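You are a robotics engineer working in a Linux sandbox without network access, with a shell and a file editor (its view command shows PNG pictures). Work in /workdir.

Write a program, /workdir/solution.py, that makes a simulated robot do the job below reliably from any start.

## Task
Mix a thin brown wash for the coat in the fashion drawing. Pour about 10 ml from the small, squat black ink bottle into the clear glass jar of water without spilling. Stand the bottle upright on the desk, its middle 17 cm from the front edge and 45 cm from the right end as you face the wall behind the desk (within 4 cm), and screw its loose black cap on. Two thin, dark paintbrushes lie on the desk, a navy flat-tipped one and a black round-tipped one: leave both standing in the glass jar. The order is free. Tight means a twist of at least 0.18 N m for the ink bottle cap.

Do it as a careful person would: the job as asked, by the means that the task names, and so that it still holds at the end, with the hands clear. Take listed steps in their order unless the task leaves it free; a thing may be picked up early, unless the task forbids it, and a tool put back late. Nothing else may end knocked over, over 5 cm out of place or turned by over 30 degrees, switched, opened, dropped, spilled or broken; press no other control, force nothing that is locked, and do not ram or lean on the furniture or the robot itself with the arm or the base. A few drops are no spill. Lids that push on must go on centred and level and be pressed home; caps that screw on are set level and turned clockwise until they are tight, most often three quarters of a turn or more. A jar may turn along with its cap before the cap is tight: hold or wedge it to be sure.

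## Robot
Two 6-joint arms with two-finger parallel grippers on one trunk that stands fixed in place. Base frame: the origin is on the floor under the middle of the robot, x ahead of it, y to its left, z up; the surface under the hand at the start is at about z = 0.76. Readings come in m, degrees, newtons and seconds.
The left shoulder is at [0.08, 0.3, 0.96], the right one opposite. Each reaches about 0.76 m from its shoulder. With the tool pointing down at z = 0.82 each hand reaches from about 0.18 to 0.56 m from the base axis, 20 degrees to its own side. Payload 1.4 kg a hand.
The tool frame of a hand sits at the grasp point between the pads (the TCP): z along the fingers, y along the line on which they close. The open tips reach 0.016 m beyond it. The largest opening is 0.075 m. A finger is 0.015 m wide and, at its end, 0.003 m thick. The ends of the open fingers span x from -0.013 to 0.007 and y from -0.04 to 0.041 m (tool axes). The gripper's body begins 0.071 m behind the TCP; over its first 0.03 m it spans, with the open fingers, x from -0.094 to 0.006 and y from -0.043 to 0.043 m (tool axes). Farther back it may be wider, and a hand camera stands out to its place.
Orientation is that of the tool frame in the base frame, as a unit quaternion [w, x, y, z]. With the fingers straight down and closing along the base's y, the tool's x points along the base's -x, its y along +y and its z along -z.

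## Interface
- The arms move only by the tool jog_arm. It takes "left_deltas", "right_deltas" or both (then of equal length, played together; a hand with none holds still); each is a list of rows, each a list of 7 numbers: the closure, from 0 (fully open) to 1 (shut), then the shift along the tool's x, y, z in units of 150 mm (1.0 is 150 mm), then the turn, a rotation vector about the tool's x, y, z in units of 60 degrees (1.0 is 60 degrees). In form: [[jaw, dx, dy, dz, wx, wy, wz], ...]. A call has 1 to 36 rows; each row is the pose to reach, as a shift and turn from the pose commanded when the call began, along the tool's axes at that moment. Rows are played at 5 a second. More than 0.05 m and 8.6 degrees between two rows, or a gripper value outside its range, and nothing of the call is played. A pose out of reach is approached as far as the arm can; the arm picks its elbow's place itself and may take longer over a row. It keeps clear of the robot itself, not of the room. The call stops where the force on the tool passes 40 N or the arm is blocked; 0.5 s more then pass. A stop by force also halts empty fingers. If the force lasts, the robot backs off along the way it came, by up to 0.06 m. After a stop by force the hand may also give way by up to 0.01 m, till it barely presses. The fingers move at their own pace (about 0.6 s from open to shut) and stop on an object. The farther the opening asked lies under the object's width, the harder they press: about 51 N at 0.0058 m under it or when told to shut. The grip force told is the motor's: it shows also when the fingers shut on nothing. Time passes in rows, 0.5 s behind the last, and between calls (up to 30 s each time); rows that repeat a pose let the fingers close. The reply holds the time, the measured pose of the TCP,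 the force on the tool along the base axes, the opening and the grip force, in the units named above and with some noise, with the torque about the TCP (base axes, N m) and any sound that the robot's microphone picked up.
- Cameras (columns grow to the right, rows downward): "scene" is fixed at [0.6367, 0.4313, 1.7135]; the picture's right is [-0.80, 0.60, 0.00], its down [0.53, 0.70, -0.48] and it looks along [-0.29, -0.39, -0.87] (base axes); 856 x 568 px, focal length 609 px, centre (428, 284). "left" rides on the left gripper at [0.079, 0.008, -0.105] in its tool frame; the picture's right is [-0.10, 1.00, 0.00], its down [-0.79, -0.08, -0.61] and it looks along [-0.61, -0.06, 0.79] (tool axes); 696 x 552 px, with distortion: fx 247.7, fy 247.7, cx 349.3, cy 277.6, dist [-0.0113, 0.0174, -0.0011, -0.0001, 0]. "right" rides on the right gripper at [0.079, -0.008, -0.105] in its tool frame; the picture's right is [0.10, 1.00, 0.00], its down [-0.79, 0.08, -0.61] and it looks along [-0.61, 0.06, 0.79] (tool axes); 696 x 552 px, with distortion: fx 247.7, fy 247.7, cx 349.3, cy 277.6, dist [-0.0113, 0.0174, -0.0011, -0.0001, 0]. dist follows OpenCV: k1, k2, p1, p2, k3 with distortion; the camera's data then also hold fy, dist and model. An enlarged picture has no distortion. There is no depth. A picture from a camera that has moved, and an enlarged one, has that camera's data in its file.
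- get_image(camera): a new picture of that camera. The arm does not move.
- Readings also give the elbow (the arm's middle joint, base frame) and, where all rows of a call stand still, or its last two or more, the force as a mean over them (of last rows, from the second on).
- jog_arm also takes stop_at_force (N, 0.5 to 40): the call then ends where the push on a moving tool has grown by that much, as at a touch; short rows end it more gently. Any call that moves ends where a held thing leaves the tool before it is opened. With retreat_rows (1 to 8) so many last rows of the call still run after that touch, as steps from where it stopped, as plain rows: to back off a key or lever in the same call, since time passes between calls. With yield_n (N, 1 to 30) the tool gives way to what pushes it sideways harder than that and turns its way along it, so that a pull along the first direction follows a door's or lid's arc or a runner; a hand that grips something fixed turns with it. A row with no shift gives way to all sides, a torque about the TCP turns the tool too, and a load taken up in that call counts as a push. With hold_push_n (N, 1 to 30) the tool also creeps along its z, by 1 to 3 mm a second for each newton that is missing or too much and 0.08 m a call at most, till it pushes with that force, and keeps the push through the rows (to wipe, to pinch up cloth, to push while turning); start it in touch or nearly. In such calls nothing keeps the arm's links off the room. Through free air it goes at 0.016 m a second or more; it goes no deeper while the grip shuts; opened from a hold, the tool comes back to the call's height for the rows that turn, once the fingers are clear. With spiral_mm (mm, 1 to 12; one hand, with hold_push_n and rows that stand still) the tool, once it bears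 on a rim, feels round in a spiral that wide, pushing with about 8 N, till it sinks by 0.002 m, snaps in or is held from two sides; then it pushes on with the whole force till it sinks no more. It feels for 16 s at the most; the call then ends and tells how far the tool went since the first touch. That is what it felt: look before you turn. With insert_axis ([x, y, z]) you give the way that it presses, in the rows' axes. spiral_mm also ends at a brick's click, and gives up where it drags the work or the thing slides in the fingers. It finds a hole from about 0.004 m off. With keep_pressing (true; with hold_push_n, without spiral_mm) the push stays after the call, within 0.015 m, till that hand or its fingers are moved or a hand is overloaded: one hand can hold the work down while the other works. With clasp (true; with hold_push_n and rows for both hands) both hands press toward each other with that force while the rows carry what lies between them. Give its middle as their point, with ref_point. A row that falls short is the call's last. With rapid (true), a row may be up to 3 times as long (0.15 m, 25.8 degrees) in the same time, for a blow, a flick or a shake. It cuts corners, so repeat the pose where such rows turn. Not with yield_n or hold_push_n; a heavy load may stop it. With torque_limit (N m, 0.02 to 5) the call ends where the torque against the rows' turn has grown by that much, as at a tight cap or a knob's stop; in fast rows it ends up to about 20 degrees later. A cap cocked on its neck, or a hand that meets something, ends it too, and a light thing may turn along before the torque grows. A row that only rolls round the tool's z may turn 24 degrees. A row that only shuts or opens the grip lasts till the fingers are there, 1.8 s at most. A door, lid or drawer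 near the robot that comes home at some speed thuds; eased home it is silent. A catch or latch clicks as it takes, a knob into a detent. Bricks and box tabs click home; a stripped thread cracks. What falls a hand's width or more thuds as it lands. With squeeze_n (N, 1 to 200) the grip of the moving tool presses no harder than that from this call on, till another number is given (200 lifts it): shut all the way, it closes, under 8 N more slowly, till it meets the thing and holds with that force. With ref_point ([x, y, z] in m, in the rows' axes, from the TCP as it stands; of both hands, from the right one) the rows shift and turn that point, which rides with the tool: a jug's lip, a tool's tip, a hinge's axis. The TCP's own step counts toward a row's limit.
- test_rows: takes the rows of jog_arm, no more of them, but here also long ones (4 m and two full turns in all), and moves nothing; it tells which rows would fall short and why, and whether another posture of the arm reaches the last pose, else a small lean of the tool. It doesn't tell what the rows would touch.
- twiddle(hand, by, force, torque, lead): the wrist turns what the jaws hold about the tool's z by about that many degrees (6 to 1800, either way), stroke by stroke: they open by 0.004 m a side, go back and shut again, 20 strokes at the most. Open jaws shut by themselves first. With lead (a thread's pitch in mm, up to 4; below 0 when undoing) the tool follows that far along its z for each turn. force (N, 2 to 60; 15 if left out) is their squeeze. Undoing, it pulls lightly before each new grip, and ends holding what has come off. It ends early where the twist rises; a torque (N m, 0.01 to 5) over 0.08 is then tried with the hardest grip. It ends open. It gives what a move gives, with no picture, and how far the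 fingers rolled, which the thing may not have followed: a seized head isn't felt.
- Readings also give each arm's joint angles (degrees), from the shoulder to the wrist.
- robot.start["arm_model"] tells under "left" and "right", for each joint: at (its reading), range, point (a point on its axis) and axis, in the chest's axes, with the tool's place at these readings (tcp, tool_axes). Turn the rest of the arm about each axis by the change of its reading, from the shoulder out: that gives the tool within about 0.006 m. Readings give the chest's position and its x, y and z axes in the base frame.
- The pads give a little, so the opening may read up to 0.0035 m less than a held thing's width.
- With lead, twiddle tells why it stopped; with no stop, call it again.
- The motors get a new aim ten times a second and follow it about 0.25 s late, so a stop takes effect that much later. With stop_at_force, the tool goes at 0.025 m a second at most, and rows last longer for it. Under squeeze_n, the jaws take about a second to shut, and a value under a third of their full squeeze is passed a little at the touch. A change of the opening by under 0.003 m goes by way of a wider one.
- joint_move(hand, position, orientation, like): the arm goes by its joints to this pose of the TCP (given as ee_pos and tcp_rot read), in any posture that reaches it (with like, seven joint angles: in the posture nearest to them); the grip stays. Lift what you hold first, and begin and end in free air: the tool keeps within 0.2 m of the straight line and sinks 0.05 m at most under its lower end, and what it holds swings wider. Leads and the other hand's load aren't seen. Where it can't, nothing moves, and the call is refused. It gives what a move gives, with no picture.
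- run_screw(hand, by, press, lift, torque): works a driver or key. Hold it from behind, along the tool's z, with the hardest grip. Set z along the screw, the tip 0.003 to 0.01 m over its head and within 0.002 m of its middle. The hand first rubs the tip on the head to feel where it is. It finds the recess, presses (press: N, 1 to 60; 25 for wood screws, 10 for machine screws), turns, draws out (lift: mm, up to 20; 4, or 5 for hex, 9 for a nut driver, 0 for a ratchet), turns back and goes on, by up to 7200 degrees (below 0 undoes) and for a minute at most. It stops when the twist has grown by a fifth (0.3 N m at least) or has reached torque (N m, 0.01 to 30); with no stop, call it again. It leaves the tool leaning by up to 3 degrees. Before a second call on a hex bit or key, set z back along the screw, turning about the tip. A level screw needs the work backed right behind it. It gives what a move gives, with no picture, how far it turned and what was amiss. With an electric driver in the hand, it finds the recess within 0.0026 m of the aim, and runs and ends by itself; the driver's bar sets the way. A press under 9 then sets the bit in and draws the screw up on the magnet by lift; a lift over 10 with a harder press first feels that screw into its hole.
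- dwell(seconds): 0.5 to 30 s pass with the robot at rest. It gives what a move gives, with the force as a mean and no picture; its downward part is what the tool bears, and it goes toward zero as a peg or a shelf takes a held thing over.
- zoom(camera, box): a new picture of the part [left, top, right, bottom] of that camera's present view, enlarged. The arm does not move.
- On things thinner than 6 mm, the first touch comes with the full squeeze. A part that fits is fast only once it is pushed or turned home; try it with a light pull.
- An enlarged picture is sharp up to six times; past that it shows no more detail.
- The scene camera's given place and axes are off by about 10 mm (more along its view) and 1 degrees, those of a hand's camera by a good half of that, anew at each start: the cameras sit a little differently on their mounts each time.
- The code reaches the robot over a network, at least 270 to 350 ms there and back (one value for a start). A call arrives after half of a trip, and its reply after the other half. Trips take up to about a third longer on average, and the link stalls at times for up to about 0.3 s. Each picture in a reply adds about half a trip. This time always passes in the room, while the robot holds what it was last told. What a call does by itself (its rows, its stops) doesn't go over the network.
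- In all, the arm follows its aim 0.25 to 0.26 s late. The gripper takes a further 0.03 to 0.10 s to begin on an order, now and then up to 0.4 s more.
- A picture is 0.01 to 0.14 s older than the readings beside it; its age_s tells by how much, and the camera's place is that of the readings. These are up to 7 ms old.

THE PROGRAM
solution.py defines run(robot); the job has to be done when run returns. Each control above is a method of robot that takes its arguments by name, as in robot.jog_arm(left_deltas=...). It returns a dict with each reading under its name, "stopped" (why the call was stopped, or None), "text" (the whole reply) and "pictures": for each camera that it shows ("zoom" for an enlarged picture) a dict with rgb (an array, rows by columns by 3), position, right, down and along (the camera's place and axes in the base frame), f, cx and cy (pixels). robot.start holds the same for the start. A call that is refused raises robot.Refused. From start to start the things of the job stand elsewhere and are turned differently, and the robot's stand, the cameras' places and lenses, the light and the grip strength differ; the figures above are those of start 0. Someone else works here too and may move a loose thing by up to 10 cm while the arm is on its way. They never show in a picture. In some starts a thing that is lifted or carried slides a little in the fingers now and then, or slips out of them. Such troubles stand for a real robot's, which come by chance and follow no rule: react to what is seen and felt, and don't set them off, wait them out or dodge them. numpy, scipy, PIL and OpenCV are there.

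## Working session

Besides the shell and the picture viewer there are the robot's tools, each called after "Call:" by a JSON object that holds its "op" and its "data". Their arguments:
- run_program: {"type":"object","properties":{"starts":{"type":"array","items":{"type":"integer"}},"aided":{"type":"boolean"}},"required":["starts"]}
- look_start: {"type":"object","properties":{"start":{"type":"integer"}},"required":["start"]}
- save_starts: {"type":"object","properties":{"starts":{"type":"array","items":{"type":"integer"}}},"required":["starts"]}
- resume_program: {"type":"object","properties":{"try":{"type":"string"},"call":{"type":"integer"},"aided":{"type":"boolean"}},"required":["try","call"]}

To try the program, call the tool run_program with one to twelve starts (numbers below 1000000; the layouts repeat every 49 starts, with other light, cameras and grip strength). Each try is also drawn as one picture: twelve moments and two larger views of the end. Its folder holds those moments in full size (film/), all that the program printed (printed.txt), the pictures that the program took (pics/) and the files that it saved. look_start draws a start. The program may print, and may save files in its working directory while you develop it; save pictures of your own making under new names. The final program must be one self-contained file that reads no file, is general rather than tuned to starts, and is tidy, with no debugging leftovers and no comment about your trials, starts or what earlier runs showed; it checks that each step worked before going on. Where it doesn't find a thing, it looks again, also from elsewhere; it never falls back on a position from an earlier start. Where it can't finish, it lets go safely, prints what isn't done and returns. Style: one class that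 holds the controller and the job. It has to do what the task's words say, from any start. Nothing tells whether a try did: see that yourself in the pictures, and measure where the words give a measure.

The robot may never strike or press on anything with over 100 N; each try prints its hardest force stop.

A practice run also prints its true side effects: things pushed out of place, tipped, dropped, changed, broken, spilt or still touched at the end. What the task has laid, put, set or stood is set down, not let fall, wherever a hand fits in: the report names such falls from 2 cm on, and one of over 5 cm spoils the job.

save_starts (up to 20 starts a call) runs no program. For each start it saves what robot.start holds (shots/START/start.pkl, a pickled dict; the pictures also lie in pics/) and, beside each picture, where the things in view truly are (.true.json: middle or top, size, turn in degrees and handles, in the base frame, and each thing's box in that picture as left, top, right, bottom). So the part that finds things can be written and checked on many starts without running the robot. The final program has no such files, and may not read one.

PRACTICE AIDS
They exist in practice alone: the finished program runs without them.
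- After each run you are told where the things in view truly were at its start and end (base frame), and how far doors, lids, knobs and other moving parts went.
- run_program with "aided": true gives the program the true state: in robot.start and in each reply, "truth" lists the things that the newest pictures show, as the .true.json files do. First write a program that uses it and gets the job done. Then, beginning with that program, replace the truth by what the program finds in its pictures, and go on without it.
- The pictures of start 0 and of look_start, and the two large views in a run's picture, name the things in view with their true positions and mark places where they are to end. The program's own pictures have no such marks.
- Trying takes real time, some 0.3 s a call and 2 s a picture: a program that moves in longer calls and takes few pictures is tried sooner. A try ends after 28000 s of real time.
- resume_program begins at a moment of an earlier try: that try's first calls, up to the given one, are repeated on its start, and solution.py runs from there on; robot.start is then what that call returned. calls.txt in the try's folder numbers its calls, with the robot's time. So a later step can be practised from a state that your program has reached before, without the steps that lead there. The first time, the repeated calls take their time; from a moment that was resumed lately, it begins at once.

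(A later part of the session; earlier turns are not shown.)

```bash
cd /workdir && cat src/30_vision.py src/40_find.py src/42_things.py
```

```text
# ---------------------------------------------------------------- pictures

def make_view(picture, T=None):
    """A picture with its lens and pose, and with its colours sorted."""
    if T is None:
        u, _, v = np.linalg.svd(np.c_[picture['right'], picture['down'], picture['along']])
        T = pose(u @ v, picture['position'])
    rgb = np.asarray(picture['rgb'])
    log = np.log(cv2.GaussianBlur(rgb.astype(np.float32), (0, 0), 0.8) + 4)
    red, yellow = log[..., 0] - log[..., 1], log[..., 1] - log[..., 2]
    desk = (red > 0.1) & (red < 0.56) & (yellow > 0.54) & (log[..., 0] > 4.1)
    grey = rgb.astype(np.float32) @ np.float32([0.35, 0.5, 0.15]) + 5
    return SimpleNamespace(
        rgb=rgb, T=T, f=picture['f'], centre=np.array([picture['cx'], picture['cy']]) - 0.5,
        dist=np.asarray(picture.get('dist', np.zeros(5)), float), hand=None, clear=np.ones(rgb.shape[:2], bool),
        desk=desk, light=np.log(grey), bright=grey / desk_level(grey, desk, np.percentile(grey, 70)),
        pale=1 - yellow / desk_level(yellow, desk, 0.75))


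def layer(view, name):
    """One of a view's images: those that it holds, or how dark, inky or watery each pixel is."""
    if name == 'dark':
        return np.clip((0.8 - view.bright) / 0.5, 0, 1)
    if name == 'inky':
        return np.clip((0.85 - view.bright) / 0.25, 0, 1)
    if name == 'watery':
        return np.clip(view.pale / 0.24, 0, 1) * np.clip((0.8 - view.pale) / 0.15, 0, 1) * (view.bright > 0.5)
    return np.asarray(getattr(view, name), np.float32)


def desk_level(image, desk, default):
    """The value that an image has on the bare desk around each pixel."""
    usual = np.median(image[desk]) if desk.mean() > 0.01 else default
    mask = desk.astype(np.float32)
    total, count = (cv2.GaussianBlur(cv2.resize(a, None, fx=0.125, fy=0.125, interpolation=cv2.INTER_AREA), (0, 0), 5)
                    for a in (image * mask, mask))
    return cv2.resize((total + 0.03 * usual) / (count + 0.03), image.shape[::-1])


def project(view, points):
    """Pixels of points in the base frame; far outside the picture for points that it cannot show."""
    if np.size(points) > 300000:
        return np.concatenate([project(view, part) for part in np.array_split(points, 16)])
    X = (np.asarray(points, float) - view.T[:3, 3]) @ view.T[:3, :3]
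    z = np.maximum(X[..., 2], 1e-4)
    x, y = X[..., 0] / z, X[..., 1] / z
    r = np.minimum(x * x + y * y, 4.0)
    k1, k2, p1, p2, _ = view.dist
    g = 1 + k1 * r + k2 * r * r
    uv = np.stack([x * g + 2 * p1 * x * y + p2 * (r + 2 * x * x), y * g + p1 * (r + 2 * y * y) + 2 * p2 * x * y], -1)
    return np.where((r < 4.0)[..., None], view.centre + view.f * uv, -9999.0)


def rays(view, uv):
    """Directions, in the camera's frame, through pixels."""
    n = (np.asarray(uv, float).reshape(-1, 1, 2) - view.centre) / view.f
    n = cv2.undistortPoints(n, np.eye(3), view.dist).reshape(-1, 2)
    return np.c_[n, np.ones(len(n))]


def hit(T, directions, height=0.0):
    """Where a camera's rays meet a level plane."""
    d = directions @ T[:3, :3].T
    return T[:3, 3] + d * ((DESK + height - T[2, 3]) / d[:, 2])[:, None]


def sample(image, uv, outside=0.0):
    """An image's values at pixels of any shape."""
    flat = np.asarray(uv, np.float32).reshape(-1, 2)
    padded = np.zeros((-(-len(flat) // 1024) * 1024, 2), np.float32)
    padded[:len(flat)] = flat
    values = cv2.remap(np.asarray(image, np.float32), padded.reshape(-1, 1024, 2), None, cv2.INTER_LINEAR,
                       borderValue=(outside,) * 4)
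    return values.reshape((-1,) + image.shape[2:])[:len(flat)].reshape(uv.shape[:-1] + image.shape[2:])


def make_plan(low, high, step):
    """A top-down grid on the desk's plane."""
    axes = np.arange(low[0], high[0], step)[:, None], np.arange(low[1], high[1], step), DESK
    return SimpleNamespace(low=np.array(low[:2], float), step=step, points=np.stack(np.broadcast_arrays(*axes), -1))


def cells(plan, points):
    """Where points lie in an image on a grid, as its pixels."""
    return ((points[..., :2] - plan.low) / plan.step)[..., ::-1]


def search_plan(desk, step, near=None, depth=0.54):
    """A grid whose cells are marked where a thing can be within reach, or near a given place."""
    low, high = ((0.0, -0.85), (0.9, 0.85)) if near is None else (near[:2] - 0.24, near[:2] + 0.24)
    plan = make_plan(low, high, step)
    x, y = (plan.points @ axis - desk[:3, 3] @ axis for axis in desk[:3, :2].T)
    plan.allowed = (x > 0.005) & (x < depth) & (y > 0.02)
    x, y, _ = shoulder('left')
    plan.allowed &= np.hypot(plan.points[..., 0] - x, np.abs(plan.points[..., 1]) - y) < 0.82
    if near is not None:
        plan.allowed &= np.linalg.norm((plan.points - near)[..., :2], axis=-1) < 0.17
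    return plan


def footprint(view, points):
    """The size of a pixel on the desk."""
    d = points - view.T[:3, 3]
    far = np.sqrt(np.einsum('...k,...k', d, d))
    return far / view.f * np.maximum(d @ view.T[:3, 2] / far, 0) ** 1.5 / np.sqrt(np.abs(d[..., 2]) / far)


def blur_within(image, mask, sigma):
    mask = mask.astype(np.float32)
    return cv2.GaussianBlur(image * mask, (0, 0), sigma) / np.maximum(cv2.GaussianBlur(mask, (0, 0), sigma), 1e-4)


def grain(view, plan):
    """The fine pattern of the bare desk from above, and where the view shows it."""
    uv = project(view, plan.points)
    bare = cv2.erode((view.desk & view.clear).astype(np.uint8), np.ones((5, 5), np.uint8))
    mask = (sample(bare, uv) > 0.99) & (footprint(view, plan.points) < 0.003)
    light = sample(view.light, uv)
    pattern = blur_within(light, mask, 0.0012 / plan.step) - blur_within(light, mask, 0.005 / plan.step)
    return np.clip(pattern, -0.025, 0.025) * mask, mask


def match_patches(pattern, mask, reference, half, reach, stride):
    """Pairs of cells at which patches of one pattern recur in another."""
    pairs = []
    filled = cv2.blur(mask.astype(np.float32), (2 * half + 1,) * 2)
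    for i, j in product(*(range(half, size - half, stride) for size in mask.shape)):
        if filled[i, j] < 0.7:
            continue
        i0, j0 = max(i - half - reach, 0), max(j - half - reach, 0)
        window = reference[i0:i + half + reach + 1, j0:j + half + reach + 1]
        if np.count_nonzero(window) < 0.3 * window.size:
            continue
        r = cv2.matchTemplate(window + 1e-4, pattern[i - half:i + half + 1, j - half:j + half + 1], cv2.TM_CCORR_NORMED)
        a, b = np.unravel_index(r.argmax(), r.shape)
        if r[a, b] > 0.3 and 0 < a < r.shape[0] - 1 and 0 < b < r.shape[1] - 1:
            da = (r[a - 1, b] - r[a + 1, b]) / (2 * (r[a - 1, b] - 2 * r[a, b] + r[a + 1, b]) - 1e-9)
            db = (r[a, b - 1] - r[a, b + 1]) / (2 * (r[a, b - 1] - 2 * r[a, b] + r[a, b + 1]) - 1e-9)
            pairs.append((i, j, i0 + half + a + da, j0 + half + b + db))
    return np.array(pairs).reshape(-1, 4)


def nudged(T, x):
    """A pose turned about its own origin by x[:3] degrees and shifted by x[3:] millimetres."""
    return pose(turned(x[:3]) @ T[:3, :3], T[:3, 3] + np.asarray(x[3:]) / 1000)


def fit_camera(T, directions, points):
    """The camera pose near T whose rays meet the desk at the points, the misses in mm, and the fit's sharpness."""
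    for _ in range(4):
        trials = np.array([(hit(nudged(T, x), directions) - points)[:, :2].ravel() * 1000
                           for x in np.r_[np.zeros((1, 6)), 0.01 * np.eye(6)]])
        weight = 1 / np.sqrt(1 + (trials[0] / max(2 * np.median(np.abs(trials[0])), 0.4)) ** 2)
        J = (trials[1:] - trials[0]).T / 0.01 * weight[:, None]
        T = nudged(T, -np.linalg.solve(J.T @ J + 1e-3 * np.eye(6), J.T @ (trials[0] * weight)))
    return T, (hit(T, directions) - points)[:, :2].ravel() * 1000, J.T @ J


def locate(view, plan, reference, rough):
    """Moves a view to the pose at which it matches the desk's grain; gives that fix, or None."""
    begun = view.T
    stages = ((22, 75, 30, 0.005),) * rough + ((20, 14, 20, 0.002), (16, 4, 14, 0.0012))
    for half, reach, stride, tolerance in stages:
        pairs = match_patches(*grain(view, plan), reference, half, reach, stride)
        seen, true = plan.low + pairs[:, :2] * plan.step, plan.low + pairs[:, 2:] * plan.step
        good = cv2.findHomography(seen, true, cv2.RANSAC, tolerance, maxIters=4000)[1] if len(pairs) >= 10 else None
        if good is None or good.sum() < 9:
            view.T = begun
            return None
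        good = good.ravel() > 0
        directions, points = (on_desk(seen[good]) - view.T[:3, 3]) @ view.T[:3, :3], on_desk(true[good])
        view.T, _, sharpness = fit_camera(view.T, directions, points)
    if len(points) < 30:
        view.T = begun
        return None
    keep = np.linspace(0, len(points) - 1, min(len(points), 150)).astype(int)
    spread = np.sqrt(np.diag(np.linalg.inv(sharpness + 1e-3 * np.eye(6)))) * 0.8
    return SimpleNamespace(T=view.T, directions=directions[keep], points=points[keep], spread=spread)


def finger_tips(views, hand):
    """Rays to the tips of the open fingers, which stay dark while the desk passes behind them."""
    view = SimpleNamespace(**{**vars(views[0]), 'T': camera_mount(hand)})
    light = np.percentile([v.light - np.median(v.light[v.desk]) for v in views], 75, axis=0)
    light = cv2.resize(np.exp(light).astype(np.float32), None, fx=4, fy=4, interpolation=cv2.INTER_CUBIC)
    tips = []
    for u, v in project(view, FINGER_TIPS):
        left, top = int(4 * (u - 45)), int(4 * (v - 45))
        part = light[top:top + 400, left:left + 360]
        dark = part < (np.percentile(part, 3) + np.median(part[:40])) / 2
        labels, count = ndimage.label(dark)
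        sizes = ndimage.sum(dark, labels, np.arange(1, count + 1))
        rows, columns = np.nonzero(labels == 1 + np.argmax(sizes))
        near = rows <= rows.min() + 4
        tips.append(((left + columns[near].mean() + 0.5) / 4 - 0.5, (top + rows.min()) / 4 - 0.5))
    return rays(view, tips)


# ---------------------------------------------------------------- finding things

def find_desk(views):
    """The desk's frame (front right corner, x toward the wall, y to the left), and whether the right end was seen."""
    plan = make_plan((-0.5, -1.3), (1.5, 1.0), 0.005)
    bare, shown = np.zeros(plan.points.shape[:2]), np.zeros(plan.points.shape[:2])
    for view in views:
        uv = project(view, plan.points)
        weight = (footprint(view, plan.points) < 0.008) / (footprint(view, plan.points) + 0.002)
        bare += weight * sample(view.desk, uv)
        shown += weight * sample(view.clear & (view.desk | (view.light > np.median(view.light[view.desk]) - 0.8)), uv)
    desk = ndimage.binary_opening(bare > np.maximum(0.5 * shown, 1), iterations=3)
    labels, count = ndimage.label(desk)
    desk = np.isin(labels, 1 + np.nonzero(ndimage.sum(desk, labels, np.arange(1, count + 1)) > 200)[0])
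    beyond = (shown > 1) & (bare < 0.2 * shown)
    rim = plan.points[ndimage.binary_dilation(beyond, iterations=2) & desk & ~ndimage.binary_erosion(desk)][:, :2]
    inside = plan.points[desk][::3, :2]
    if len(inside) < 500:
        raise RuntimeError('the desk is not in view')

    def edge(normal):
        offset = np.percentile(inside @ normal, 0.3)
        along = rim @ normal
        on = np.abs(along - offset) < 0.008
        return on.sum(), np.median(along[on]) - 0.8 * plan.step if on.any() else offset, rim[on]

    def support(angle):
        count, offset, _ = edge(rot(EZ, angle)[:2, 0])
        return (count + 0.5 * edge(rot(EZ, angle)[:2, 1])[0]) * (offset > 0.05)

    angle = max(np.arange(-62, 62, 0.5), key=support)
    front = edge(rot(EZ, angle)[:2, 0])[2] @ rot(EZ, angle)[:2, :2]
    angle -= np.degrees(np.polyfit(front[:, 1], front[:, 0], 1)[0])
    R = rot(EZ, angle)
    count, right, _ = edge(R[:2, 1])
    return pose(R, R @ (edge(R[:2, 0])[1], right, 0)), count > 20


def pixel_size(view, points):
    return np.linalg.norm(points - view.T[:3, 3], axis=-1) / view.f


def shown(view, points, posts=()):
    """Whether a view shows points: within the picture, not behind an arm and not behind one of the posts."""
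    seen = sample(view.clear, project(view, points)) > 0.99
    for centre, radius, top in posts:
        ray = view.T[:3, 3] - points
        share = ((centre - points)[..., :2] * ray[..., :2]).sum(-1) / (ray[..., :2] ** 2).sum(-1)
        share = np.clip(share, 0, np.maximum((top - points[..., 2]) / np.maximum(ray[..., 2], 1e-3), 0))
        seen &= np.linalg.norm((points + share[..., None] * ray - centre)[..., :2], axis=-1) > radius
    return seen


def from_above(views, plan, height, names, posts=()):
    """The views' images on a level plane, averaged by their sharpness there, and where any view shows it."""
    count = np.zeros(plan.points.shape[:2], np.float32)
    total = np.zeros((len(names),) + count.shape, np.float32)
    for view in views:
        images = [layer(view, name) for name in names]
        for i, j in product(*(range(0, size, 160) for size in count.shape)):
            part = np.s_[i:i + 160, j:j + 160]
            p = plan.points[part] + height * EZ
            if shown(view, p[::8, ::8]).any():
                steep, uv = unit(view.T[:3, 3] - p)[..., 2], project(view, p)
                weight = shown(view, p, posts) * (steep > 0.3) * steep ** 2 / (footprint(view, p) * 1000 + 0.7) ** 2
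                count[part] += weight
                for sums, image in zip(total, images):
                    sums[part] += weight * sample(image, uv)
    return *(total / np.maximum(count, 1e-6)), count > 0.01


def ring_mean(image, known, plan, inner, outer):
    """Means over a ring around each cell; zero where too little of the ring is known."""
    steps = np.arange(-int(outer / plan.step), int(outer / plan.step) + 1) * plan.step
    radius = np.hypot(steps[:, None], steps)
    kernel = ((radius >= inner) & (radius <= outer)).astype(np.float32)
    total, count = (cv2.filter2D(a.astype(np.float32), -1, kernel / kernel.sum(), borderType=cv2.BORDER_CONSTANT)
                    for a in (image * known, known))
    return total / np.maximum(count, 0.75)


def peaks(score, plan, least, count=4):
    tops = np.argwhere((score == ndimage.maximum_filter(score, int(0.04 / plan.step))) & (score > least) & plan.allowed)
    return [plan.points[i, j] for i, j in sorted(tops, key=lambda cell: -score[tuple(cell)])[:count]]


def rod(begin, end, radius=BRUSH_RADIUS):
    return np.array([(0, begin), (radius, begin), (radius, end), (0, end)])


def outline(view, T, profile):
    """Points on the outline of a turned shape at T, and the directions that lead out of it across the view."""
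    eye = apply(inv(T), view.T[:3, 3])
    out = unit(np.diff(profile, axis=0)[:, ::-1] * (1, -1))
    around = rot(EZ, np.arange(0, 360, 6.0))[:, :, 0]
    facing = out[:, :1] * (around @ eye - profile[:-1, :1]) + out[:, 1:] * (eye[2] - profile[:-1, 1:]) > 0
    convex = out[:-1, 0] * out[1:, 1] - out[:-1, 1] * out[1:, 0] > 0
    i, j = np.nonzero((facing[:-1] != facing[1:]) & convex[:, None])
    parts = [(profile[i + 1], out[i] + out[i + 1], around[j], np.cross(EZ, around[j]))]
    for a, b, n in zip(profile, profile[1:], out):
        cosine = (n @ a - n[1] * eye[2]) / (n[0] * np.hypot(*eye[:2]) + 1e-12)
        for side in (-1, 1) if abs(cosine) < 1 else ():
            way = rot(EZ, heading_of(eye) + side * np.degrees(np.arccos(cosine)))[:, 0]
            places = np.linspace(a, b, 3 + int(np.linalg.norm(b - a) / 0.0013))[1:-1]
            tangent = (b - a)[0] * way + (b - a)[1] * EZ
            parts.append((places, *(np.tile(v, (len(places), 1)) for v in (n, way, tangent))))
    place, normal, way, tangent = (np.concatenate(column) for column in zip(*parts))
    points = place[:, :1] * way + place[:, 1:] * EZ
    across = unit(np.cross(points - eye, tangent))
    across *= np.sign((across * (normal[:, :1] * way + normal[:, 1:] * EZ)).sum(1))[:, None]
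    sight = (points + 0.001 * across)[:, None] + unit(points - eye)[:, None] * np.linspace(-0.05, 0.05, 41)[:, None]
    free = np.all(np.hypot(sight[..., 0], sight[..., 1]) >= np.interp(sight[..., 2], *profile[1:-1].T[::-1], 0, 0), 1)
    return apply(T, points[free]), across[free] @ T[:3, :3].T


def edges(view, image, points, across, reach, least):
    """How far along the given directions an image falls most steeply; NaN where it falls by less than least."""
    pixel = np.median(pixel_size(view, points))
    step = max(pixel / 2, reach / 30, 0.00012)
    n = int(reach / step) + 1
    uv = project(view, points[:, None] + np.arange(-n - 4, n + 5)[:, None] * step * across[:, None])
    values = sample(image, uv)
    fall = -ndimage.gaussian_filter1d(values, 1.3, order=1)[:, 3:-3]
    k = 1 + np.argmax(fall[:, 1:-1] * (1 - 0.4 * np.linspace(-1, 1, 2 * n + 1) ** 2), axis=1)
    rows = np.arange(len(k))
    a, b, c = (fall[rows, k + d] for d in (-1, 0, 1))
    offset = (k - n - 1 + np.clip((a - c) / np.minimum(2 * (a - 2 * b + c), -1e-9), -0.5, 0.5)) * step
    visible = sample(view.clear, uv)[rows[:, None], k[:, None] + np.arange(7)].min(1) > 0.99
    return np.where(visible & (values[rows, k] - values[rows, k + 6] > least), offset, np.nan), visible, pixel


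def fit_shape(views, T, profile, spread, reach, image='dark', least=0.3):
    """Moves a turned shape onto its outline in the views, by turns and shifts along its own axes whose likely
    sizes are spread (degrees, mm). Gives its pose and the share of the visible outline that was found."""
    spread, moved, found, total = np.maximum(spread, 1e-4), np.zeros(6), 0, 0
    for scale in (1, 0.6, 0.35, 0.2, 0.2):
        rows, found, total = [], 0, 0
        for view in views:
            points, across = outline(view, T, profile)
            if shown(view, points).sum() < 6:
                continue
            offset, visible, pixel = edges(view, layer(view, image), points, across, max(reach * scale, 0.0012), least)
            good, noise = ~np.isnan(offset), np.hypot(0.25, 500 * pixel)
            local, way = apply(inv(T), points[good]) * 1000, across[good] @ T[:3, :3]
            rows.append(np.c_[np.radians(np.cross(local, way)), way, offset[good] * 1000] / noise)
            found += (np.abs(offset[good]) < 0.0006 + 0.5 * pixel).sum() / noise
            total += max(visible.sum(), 0.4 * len(points)) / noise
        if sum(map(len, rows)) < 12:
            return T, 0.0
        rows, x = np.concatenate(rows), np.zeros(6)
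        for _ in range(8):
            miss = rows[:, 6] - rows[:, :6] @ x
            weight = 0.2 / (1 + (miss / max(1.5 * np.median(np.abs(miss)), 0.7)) ** 2) ** 2
            J = rows[:, :6] * weight[:, None]
            x = np.linalg.solve(J.T @ rows[:, :6] + np.diag(spread ** -2.0), J.T @ rows[:, 6] - moved / spread ** 2)
        T, moved = T @ pose(turned(x[:3]), x[3:] / 1000), moved + x
    return T, found / total


def best_place(fits, needed):
    T, support = max(fits, key=lambda fit: fit[1], default=(None, 0))
    return T[:3, 3] if support > needed else None


def find_bottle(views, plan, profile, posts=()):
    """The foot of the ink bottle: a black dome with desk around it."""
    dark, desk, known = from_above(views, plan, 0.028, ('dark', 'desk'), posts)
    score = np.minimum(ring_mean(dark, known, plan, 0, 0.014), ring_mean(dark, known, plan, 0.014, 0.02))
    score *= 1 - ring_mean(dark, known, plan, 0.028, 0.038)
    score *= np.minimum(ring_mean(desk, known, plan, 0.032, 0.05) / 0.35, 1)
    return best_place([fit_shape(views, pose(p=place), profile, (0, 0, 0, 10, 10, 0), 0.007)
                       for place in peaks(score, plan, 0.45)], 0.5)


def find_cap(views, plan, posts=()):
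    """The pose of the cap, a low black ring, with z toward its opening, in which a pale liner shows."""
    dark, desk, known = from_above(views, plan, 0.007, ('dark', 'desk'), posts)
    score = ring_mean(dark, known, plan, 0.006, 0.0125) * (1 - ring_mean(dark, known, plan, 0.017, 0.023))
    score *= np.minimum(ring_mean(desk, known, plan, 0.018, 0.032) / 0.3, 1)
    foot = best_place([fit_shape(views, pose(p=place), CAP, (0, 0, 0, 10, 10, 0), 0.005)
                       for place in peaks(score, plan, 0.42)], 0.45)
    if foot is None:
        return None
    inside = make_plan(foot - 0.012, foot + 0.012, 0.0005)
    bright, radius = from_above(views, inside, 0.008, ('bright',))[0], np.linalg.norm(inside.points - foot, axis=-1)
    open_up = bright[radius < 0.004].mean() - bright[np.abs(radius - 0.0095) < 0.0015].mean() > 0.18
    return pose(p=foot) if open_up else cap_at(foot + CAP_HEIGHT * EZ)


def find_clear_water(views, plan, level, guess):
    """Clear water shows as a surface that is greyer than the desk seen through the glass around it."""
    places = [] if guess is None else [guess]
    for height in (0.045, 0.06, 0.075) if level is None else (level - DESK,):
        watery, desk, known = from_above(views, plan, height, ('watery', 'desk'))
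        score = ring_mean(watery, known, plan, 0, 0.034) * (1 - ring_mean(watery, known, plan, 0.043, 0.065))
        score *= np.minimum(ring_mean(desk, known, plan, 0.05, 0.08) / 0.35, 1)
        places += [place + height * EZ for place in peaks(score, plan, 0.3, 3)]
    spread = (0, 0, 0, 10, 10, 10 if level is None else 0.5)
    return best_place([fit_shape(views, pose(p=place), SURFACE, spread, 0.012, 'pale', 0.06) for place in places], 0.35)


def find_inky_water(views, plan, level):
    """Inky water shows as a dark body, from its surface down to the desk."""
    score = 1
    for height in (0.01, level - DESK):
        inky, desk, known = from_above(views, plan, height, ('inky', 'desk'))
        score = score * ring_mean(inky, known, plan, 0, WATER_RADIUS)
        score *= np.minimum(ring_mean(desk * (1 - inky), known, plan, 0.045, 0.07) / 0.2, 1)
    body = rod(DESK + 0.004 - level, 0.002, WATER_RADIUS + 0.0005)
    return best_place([fit_shape(views, pose(p=on_desk(place, level - DESK)), body, (0, 0, 0, 4, 4, 0), 0.005, 'inky')
                       for place in peaks(score, plan, 0.45, 2)], 0.25)


def lying(point, direction):
    """The frame of a brush that lies on the desk: z along it, x up."""
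    direction = unit(direction * (1, 1, 0))
    return pose(np.c_[EZ, np.cross(direction, EZ), direction], on_desk(point, BRUSH_RADIUS))


def rod_pattern(views, T, along, posts=()):
    """Along a frame's z: the brightness across a thin rod against its background, how much paler its middle is,
    and where these are known."""
    points = apply(T, along[:, None] * EZ)
    offsets = np.array([-7, -6, -3.4, -1.4, -0.7, 0, 0.7, 1.4, 3.4, 6, 7]) / 1000
    total, count = np.zeros((2, len(along), len(offsets))), np.zeros(len(along))
    for view in views:
        across = np.cross(T[:3, 2], unit(points - view.T[:3, 3]))
        strip = points[:, None] + offsets[:, None] * unit(across)[:, None]
        bright, pale = (sample(image, project(view, strip)) for image in (view.bright, view.pale))
        behind = np.minimum(bright[:, :2].mean(1), bright[:, -2:].mean(1))
        weight = shown(view, strip, posts).all(1) * (behind > 0.5) * np.linalg.norm(across, axis=1)
        weight = weight / (pixel_size(view, points) * 1000 + 0.4) ** 3
        total += weight[:, None] * np.array([bright / np.maximum(behind, 0.5)[:, None], pale])
        count += weight
    bright, pale = total / np.maximum(count, 1e-9)[:, None]
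    return bright[:, 2:-2], pale[:, 4:-4].mean(1) - pale[:, [0, -1]].max(1), count > 0.02


def match_brush(views, T, name, reach, posts=()):
    """Slides a brush's pattern along a frame's z. Gives the frame at the bristles' tip and the length that fits."""
    ferrule, handle, end, length = BRUSHES[name]
    along = np.arange(-reach - 0.015, reach + length + 0.015, 0.001)
    across, pale, known = rod_pattern(views, T, along, posts)
    core = ndimage.uniform_filter1d(across[:, 2:-2].mean(1), 3)
    dark = np.clip((0.62 - across[:, 1:-1].min(1)) / 0.12, -1, 1)
    if (known & (dark > 0)).sum() < 50:
        return T, -1.0
    thin = np.clip((across[:, [0, -1]].mean(1) - 0.68) / 0.08, -1, 1)
    metal = np.minimum((core - np.percentile(core[known & (dark > 0)], 40) - 0.06) / 0.06,
                       np.maximum(pale - 0.25, 0.72 - core) / 0.1)
    signs = (np.minimum(-dark, 0), np.zeros(len(along)), np.clip(metal, -1, 1), np.minimum(dark, thin),
             np.clip((core - 1.2) / 0.15, -1, 1))
    s = np.arange(-0.015, length + 0.0145, 0.001)
    part = np.select([s < -0.002, s < ferrule, s < handle, s < end, s < length], range(5), 0)
    sums = np.array([np.correlate(sign * known, 1.0 * (part == k), 'valid') for k, sign in enumerate(signs)]) / 1000
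    gain = ndimage.uniform_filter1d((2, 0, 1.5, 1, 1.5) @ sums, 3)
    k = np.argmax(gain)
    return T @ pose(p=(along[k] + 0.015) * EZ), gain[k] if sums[2, k] > -0.004 else 0.0


def align_brush(views, T, name, reach):
    return fit_shape(views, T, rod(*BRUSHES[name][1:3]), (3, 0, 0, 0, 4, 0), reach, least=0.2)[0]


def find_brushes(views, plan, names, posts=()):
    """The frames of brushes on the desk, by name: thin dark rods with a paler ferrule at the bristles' end."""
    bright, known = from_above(views, plan, BRUSH_RADIUS, ('bright',), posts)
    bright = np.where(known, np.minimum(bright, 1), 0).astype(np.float32)
    beside = cv2.morphologyEx(bright, cv2.MORPH_CLOSE, cv2.getStructuringElement(cv2.MORPH_ELLIPSE, (11, 11)))
    thin = ((bright < 0.72 * beside) & (beside > 0.65) & known & plan.allowed).astype(np.uint8)
    segments = cv2.HoughLinesP(thin, 1, np.pi / 360, 35, minLineLength=45, maxLineGap=6)
    ends = [plan.points[s[1::2], s[0::2]] for s in ([] if segments is None else segments.reshape(-1, 4))]
    lines, fits = [], {name: [(0.1, None, name)] for name in names}
    for a, b in sorted(ends, key=lambda pair: -np.linalg.norm(pair[0] - pair[1])):
        if len(lines) > 24 or any(np.all(np.abs(apply(inv(T), [a, b])[:, 1:]) < (0.005, 0.16)) for T in lines):
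            continue
        half = np.linalg.norm(b - a) / 2
        line = fit_shape(views, lying((a + b) / 2, b - a), rod(-half, half), (4, 0, 0, 0, 4, 0), 0.004, least=0.2)[0]
        lines.append(line)
        for name, way in product(names, (line[:3, 2], -line[:3, 2])):
            T, gain = match_brush(views, lying(line[:3, 3] - 0.1 * way, way), name, 0.1, posts)
            if sample(plan.allowed, cells(plan, apply(T, [(0, 0, 0.02), (0, 0, 0.06)]))).all():
                fits[name].append((gain, T, len(lines)))
    choices = [choice for choice in product(*fits.values()) if len({fit[2] for fit in choice}) == len(choice)]
    best = max(choices, key=lambda choice: sum(fit[0] for fit in choice))
    return {name: align_brush(views, T, name, 0.002) for name, (_, T, _) in zip(names, best) if T is not None}


def rod_scores(views, poses, along):
    """For many poses, how many views show a thin dark rod all along a stretch of z, less those that show none."""
    points = apply(poses, along[:, None] * EZ)
    score = np.zeros(points.shape[:2])
    for view in views:
        size = 2 * int(0.006 / pixel_size(view, points.mean((0, 1)))) + 3
        disc = cv2.getStructuringElement(cv2.MORPH_ELLIPSE, (size, size))
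        beside = cv2.morphologyEx(view.bright, cv2.MORPH_CLOSE, disc)
        thin = cv2.dilate(np.clip(2.5 - 3 * view.bright / beside, 0, 1), np.ones((size // 4,) * 2))
        sign = (2 * cv2.GaussianBlur(thin, (0, 0), size / 10) - 1) * (view.clear & (beside > 0.45))
        score += sample(sign, project(view, points))
    return np.minimum(*(half.mean(1) for half in np.array_split(score, 2, axis=1)))


def find_standing(views, jar, name):
    """The frame of a brush that stands in the jar, leaning on the rim; it is known by how far its handle reaches."""
    azimuth, skew, tilt = grid(np.arange(0, 360, 3), np.arange(-48, 49, 4), np.arange(4, 36, 1.0))
    R = rot(EZ, azimuth + skew) @ rot(EY, tilt)
    rim = jar + (JAR_MOUTH - BRUSH_RADIUS) * rot(EZ, azimuth)[..., 0] + JAR_HEIGHT * EZ
    tips = rim - R[..., 2] * (JAR_HEIGHT - JAR_FLOOR) / R[:, 2, 2:]
    poses = pose(R, tips)[np.linalg.norm((tips - jar)[:, :2], axis=1) < WATER_RADIUS + 0.002]
    score = rod_scores(views, poses, BRUSHES[name][2] - np.linspace(0.005, 0.05, 12))
    return poses[np.argmax(score)] if score.max() > 1.2 else None


def find_swivel(views, tool, held, along):
    """The angle by which a held brush has swivelled about the fingers' line; None if the views leave it open."""
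    angles = np.arange(-75, 75, 0.5)
    score = rod_scores(views, tool @ pivot(rot(EY, angles), TIP * EZ) @ held, along)
    fits = angles[score > max(score.max() - 0.2, 0.5)]
    return fits.mean() if len(fits) and np.ptp(fits) < 12 else None
```

```bash
cd /workdir/dev && export OMP_NUM_THREADS=1 && tail -5 mock.py && time timeout 570 python3 mock.py $(seq 0 2 48) 2>&1 | grep -v "^Not done" | cut -c1-330
```

```text
    b = apply(inv(j.desk), j.where['bottle'][:3, 3]) - GOAL if 'bottle' in j.where else None
    print(s, len(j.done), ' '.join(j.notes), 'calls', j.robot.n, 'T %.0f cpu %.0f' % (j.robot.t, time.process_time() - t), None if b is None else np.round(b[:2] * 1000), flush=True)
    return j
if __name__ == '__main__':
    for s in map(int, sys.argv[1:]): go(s)
0 9 bottle:r8 S(0.35 0.66 1.00) cap:l43 brace1.2r bottle:r0 black :l10 S(0.22 0.85 1.00) navy b:r0 S(0.24 0.84 1.00) calls 177 T 561 cpu 17 [-0. -0.]
2 9 bottle:r8 S(0.30 0.61 1.00) dragl cap:l43 brace0.9r bottle:r0 black :l20 S(0.28 0.79 1.00) navy b:r10 S(0.25 0.93 0.83) calls 184 T 581 cpu 23 [-0. -0.]
4 9 bottle:r0 S(0.30 0.61 1.00) nodragl dragr cap:r45(q3=45) cap:r0 brace1.3r black :l20 S(0.28 0.73 1.00) navy b:l10 S(0.23 0.90 1.00) calls 186 T 579 cpu 15 [-21.   0.]
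6 9 bottle:r8 S(0.33 0.53 0.83) dragl cap:l43 brace0.9r bottle:r0 black :l20 S(0.30 0.75 1.00) navy b:l10 S(0.23 0.83 1.00) calls 188 T 583 cpu 21 [-0. -0.]
8 9 bottle:r0 S(0.30 0.61 1.00) dragl cap:l47 brace1.3r black :l20 S(0.29 0.88 1.00) navy b:l20 S(0.29 0.77 1.00) calls 172 T 554 cpu 15 [-21.   0.]
10 9 bottle:r0 S(0.30 0.61 1.00) cap:l43 brace1.5r black :l10 S(0.25 0.89 0.96) navy b:r0 S(0.20 0.87 1.00) calls 160 T 518 cpu 15 [-22.   1.]
12 9 bottle:r8 j(0.40 0.69) S(0.33 0.53 0.88) cap:l45 brace1.1r bottle:r0 black :l10 S(0.25 0.84 1.00) navy b:r0 S(0.27 0.67 1.00) calls 180 T 568 cpu 18 [-0. -0.]
14 9 bottle:r8 S(0.30 0.61 1.00) cap:l45 brace0.8r bottle:r0 black :l10 S(0.26 0.82 1.00) navy b:l0 S(0.27 0.80 0.96) calls 176 T 554 cpu 20 [-0. -0.]
16 9 bottle:r8 S(0.33 0.53 0.83) dragl cap:l43 brace1.0r bottle:r0 black :l20 S(0.29 0.80 1.00) navy b:l10 S(0.28 0.86 1.00) calls 189 T 587 cpu 17 [-0. -0.]
18 9 bottle:r8 S(0.43 0.67 1.00) cap:l43 brace1.3r bottle:r42 black :l10 S(0.22 0.85 0.83) navy b:r0 S(0.24 0.72 1.00) calls 180 T 577 cpu 19 [-0.  0.]
20 9 bottle:r8 S(0.33 0.53 0.83) dragl cap:l43 brace1.1r bottle:r0 black :l20 S(0.25 0.83 1.00) navy b:l10 S(0.26 0.81 1.00) calls 188 T 587 cpu 16 [-0. -0.]
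22 9 bottle:r8 S(0.44 0.58 1.00) cap:l43 brace1.5r bottle:r0 black :l10 S(0.26 0.82 1.00) navy b:l0 S(0.24 0.87 0.88) calls 174 T 545 cpu 17 [-0. -0.]
24 9 bottle:r0 S(0.29 0.55 1.00) dragl cap:l43 brace1.5r black :l20 S(0.26 0.72 1.00) navy b:l10 S(0.23 0.90 0.88) calls 177 T 565 cpu 16 [-21.   0.]
26 9 bottle:r0 S(0.30 0.61 1.00) cap:l47 brace1.5r black :l10 S(0.28 0.72 1.00) navy b:l0 S(0.30 0.77 1.00) calls 161 T 530 cpu 16 [-21.  -0.]
28 9 bottle:r49(q3=37) bottle:r8 S(0.30 0.61 1.00) cap:l40 brace1.0l bottle:r30 black :l0 S(0.24 0.88 0.92) navy b:l10(q3=45) S(0.27 0.94 1.00) calls 198 T 598 cpu 18 [0. 0.]
30 9 bottle:r0 S(0.30 0.61 1.00) dragl cap:l43 brace1.5r bottle:r0 black :l20 S(0.26 0.82 1.00) navy b:l10 S(0.28 0.76 1.00) calls 191 T 586 cpu 16 [-0. -0.]
32 9 bottle:r8 j(0.37 0.59) S(0.29 0.40 1.00) nodragl cap:r35 cap:r0 brace1.0r bottle:r0 black :r30 black :l0 S(0.28 0.78 1.00) navy b:r10 S(0.32 0.78 1.00) calls 213 T 683 cpu 79 [-0. -0.]
34 9 bottle:r8 S(0.30 0.61 1.00) dragl cap:l43 brace1.0r bottle:r0 black :l20 S(0.25 0.83 1.00) navy b:r10 S(0.22 0.80 0.96) calls 189 T 585 cpu 19 [-0. -0.]
36 9 bottle:r8 S(0.44 0.58 1.00) cap:l47(q3=40) brace1.3r bottle:r0 black :l10 S(0.24 0.84 1.00) navy b:r0 h(0.43 0.56) j(0.35 0.48) S(0.33 0.50 0.79) calls 180 T 563 cpu 16 [-0. -0.]
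38 9 bottle:r8 S(0.44 0.58 1.00) dragl cap:l43 brace0.9r bottle:r0 black :l20 S(0.22 0.86 1.00) navy b:l10 h(0.42 0.60) j(0.27 0.53) S(0.28 0.60 1.00) calls 188 T 584 cpu 17 [-0. -0.]
40 9 bottle:r0 S(0.30 0.61 1.00) nodragl dragr cap:r47 cap:r0 brace1.5r black :l20 S(0.26 0.82 1.00) navy b:l10 h(0.46 0.34) j(0.51 0.55) S(0.48 0.41 0.67) calls 191 T 587 cpu 13 [-21.   0.]
42 9 bottle:r0 S(0.30 0.61 1.00) cap:l40 brace1.5r black :l0 S(0.32 0.84 1.00) navy b:l0 navy b:l0 S(0.23 0.87 1.00) calls 177 T 574 cpu 24 [19.  2.]
44 9 bottle:r8 S(0.35 0.66 1.00) dragl cap:l43 brace1.1r bottle:r0 black :l20 S(0.27 0.78 1.00) navy b:r20 S(0.24 0.79 1.00) calls 191 T 587 cpu 17 [-0. -0.]
46 9 bottle:r8 j(0.40 0.69) S(0.33 0.53 0.88) dragl cap:l43 brace1.4r bottle:r0 black :l20 S(0.25 0.84 1.00) navy b:l10 h(0.41 0.64) j(0.28 0.52) S(0.29 0.61 0.88) calls 190 T 582 cpu 17 [-0. -0.]
48 9 bottle:r8 S(0.33 0.53 0.83) cap:l45 brace1.0r bottle:r0 black :l10 S(0.25 0.87 1.00) navy b:l10 S(0.28 0.86 1.00) calls 176 T 564 cpu 20 [-0. -0.]
real	8m22.437s
user	8m18.077s
sys	0m3.612s
```

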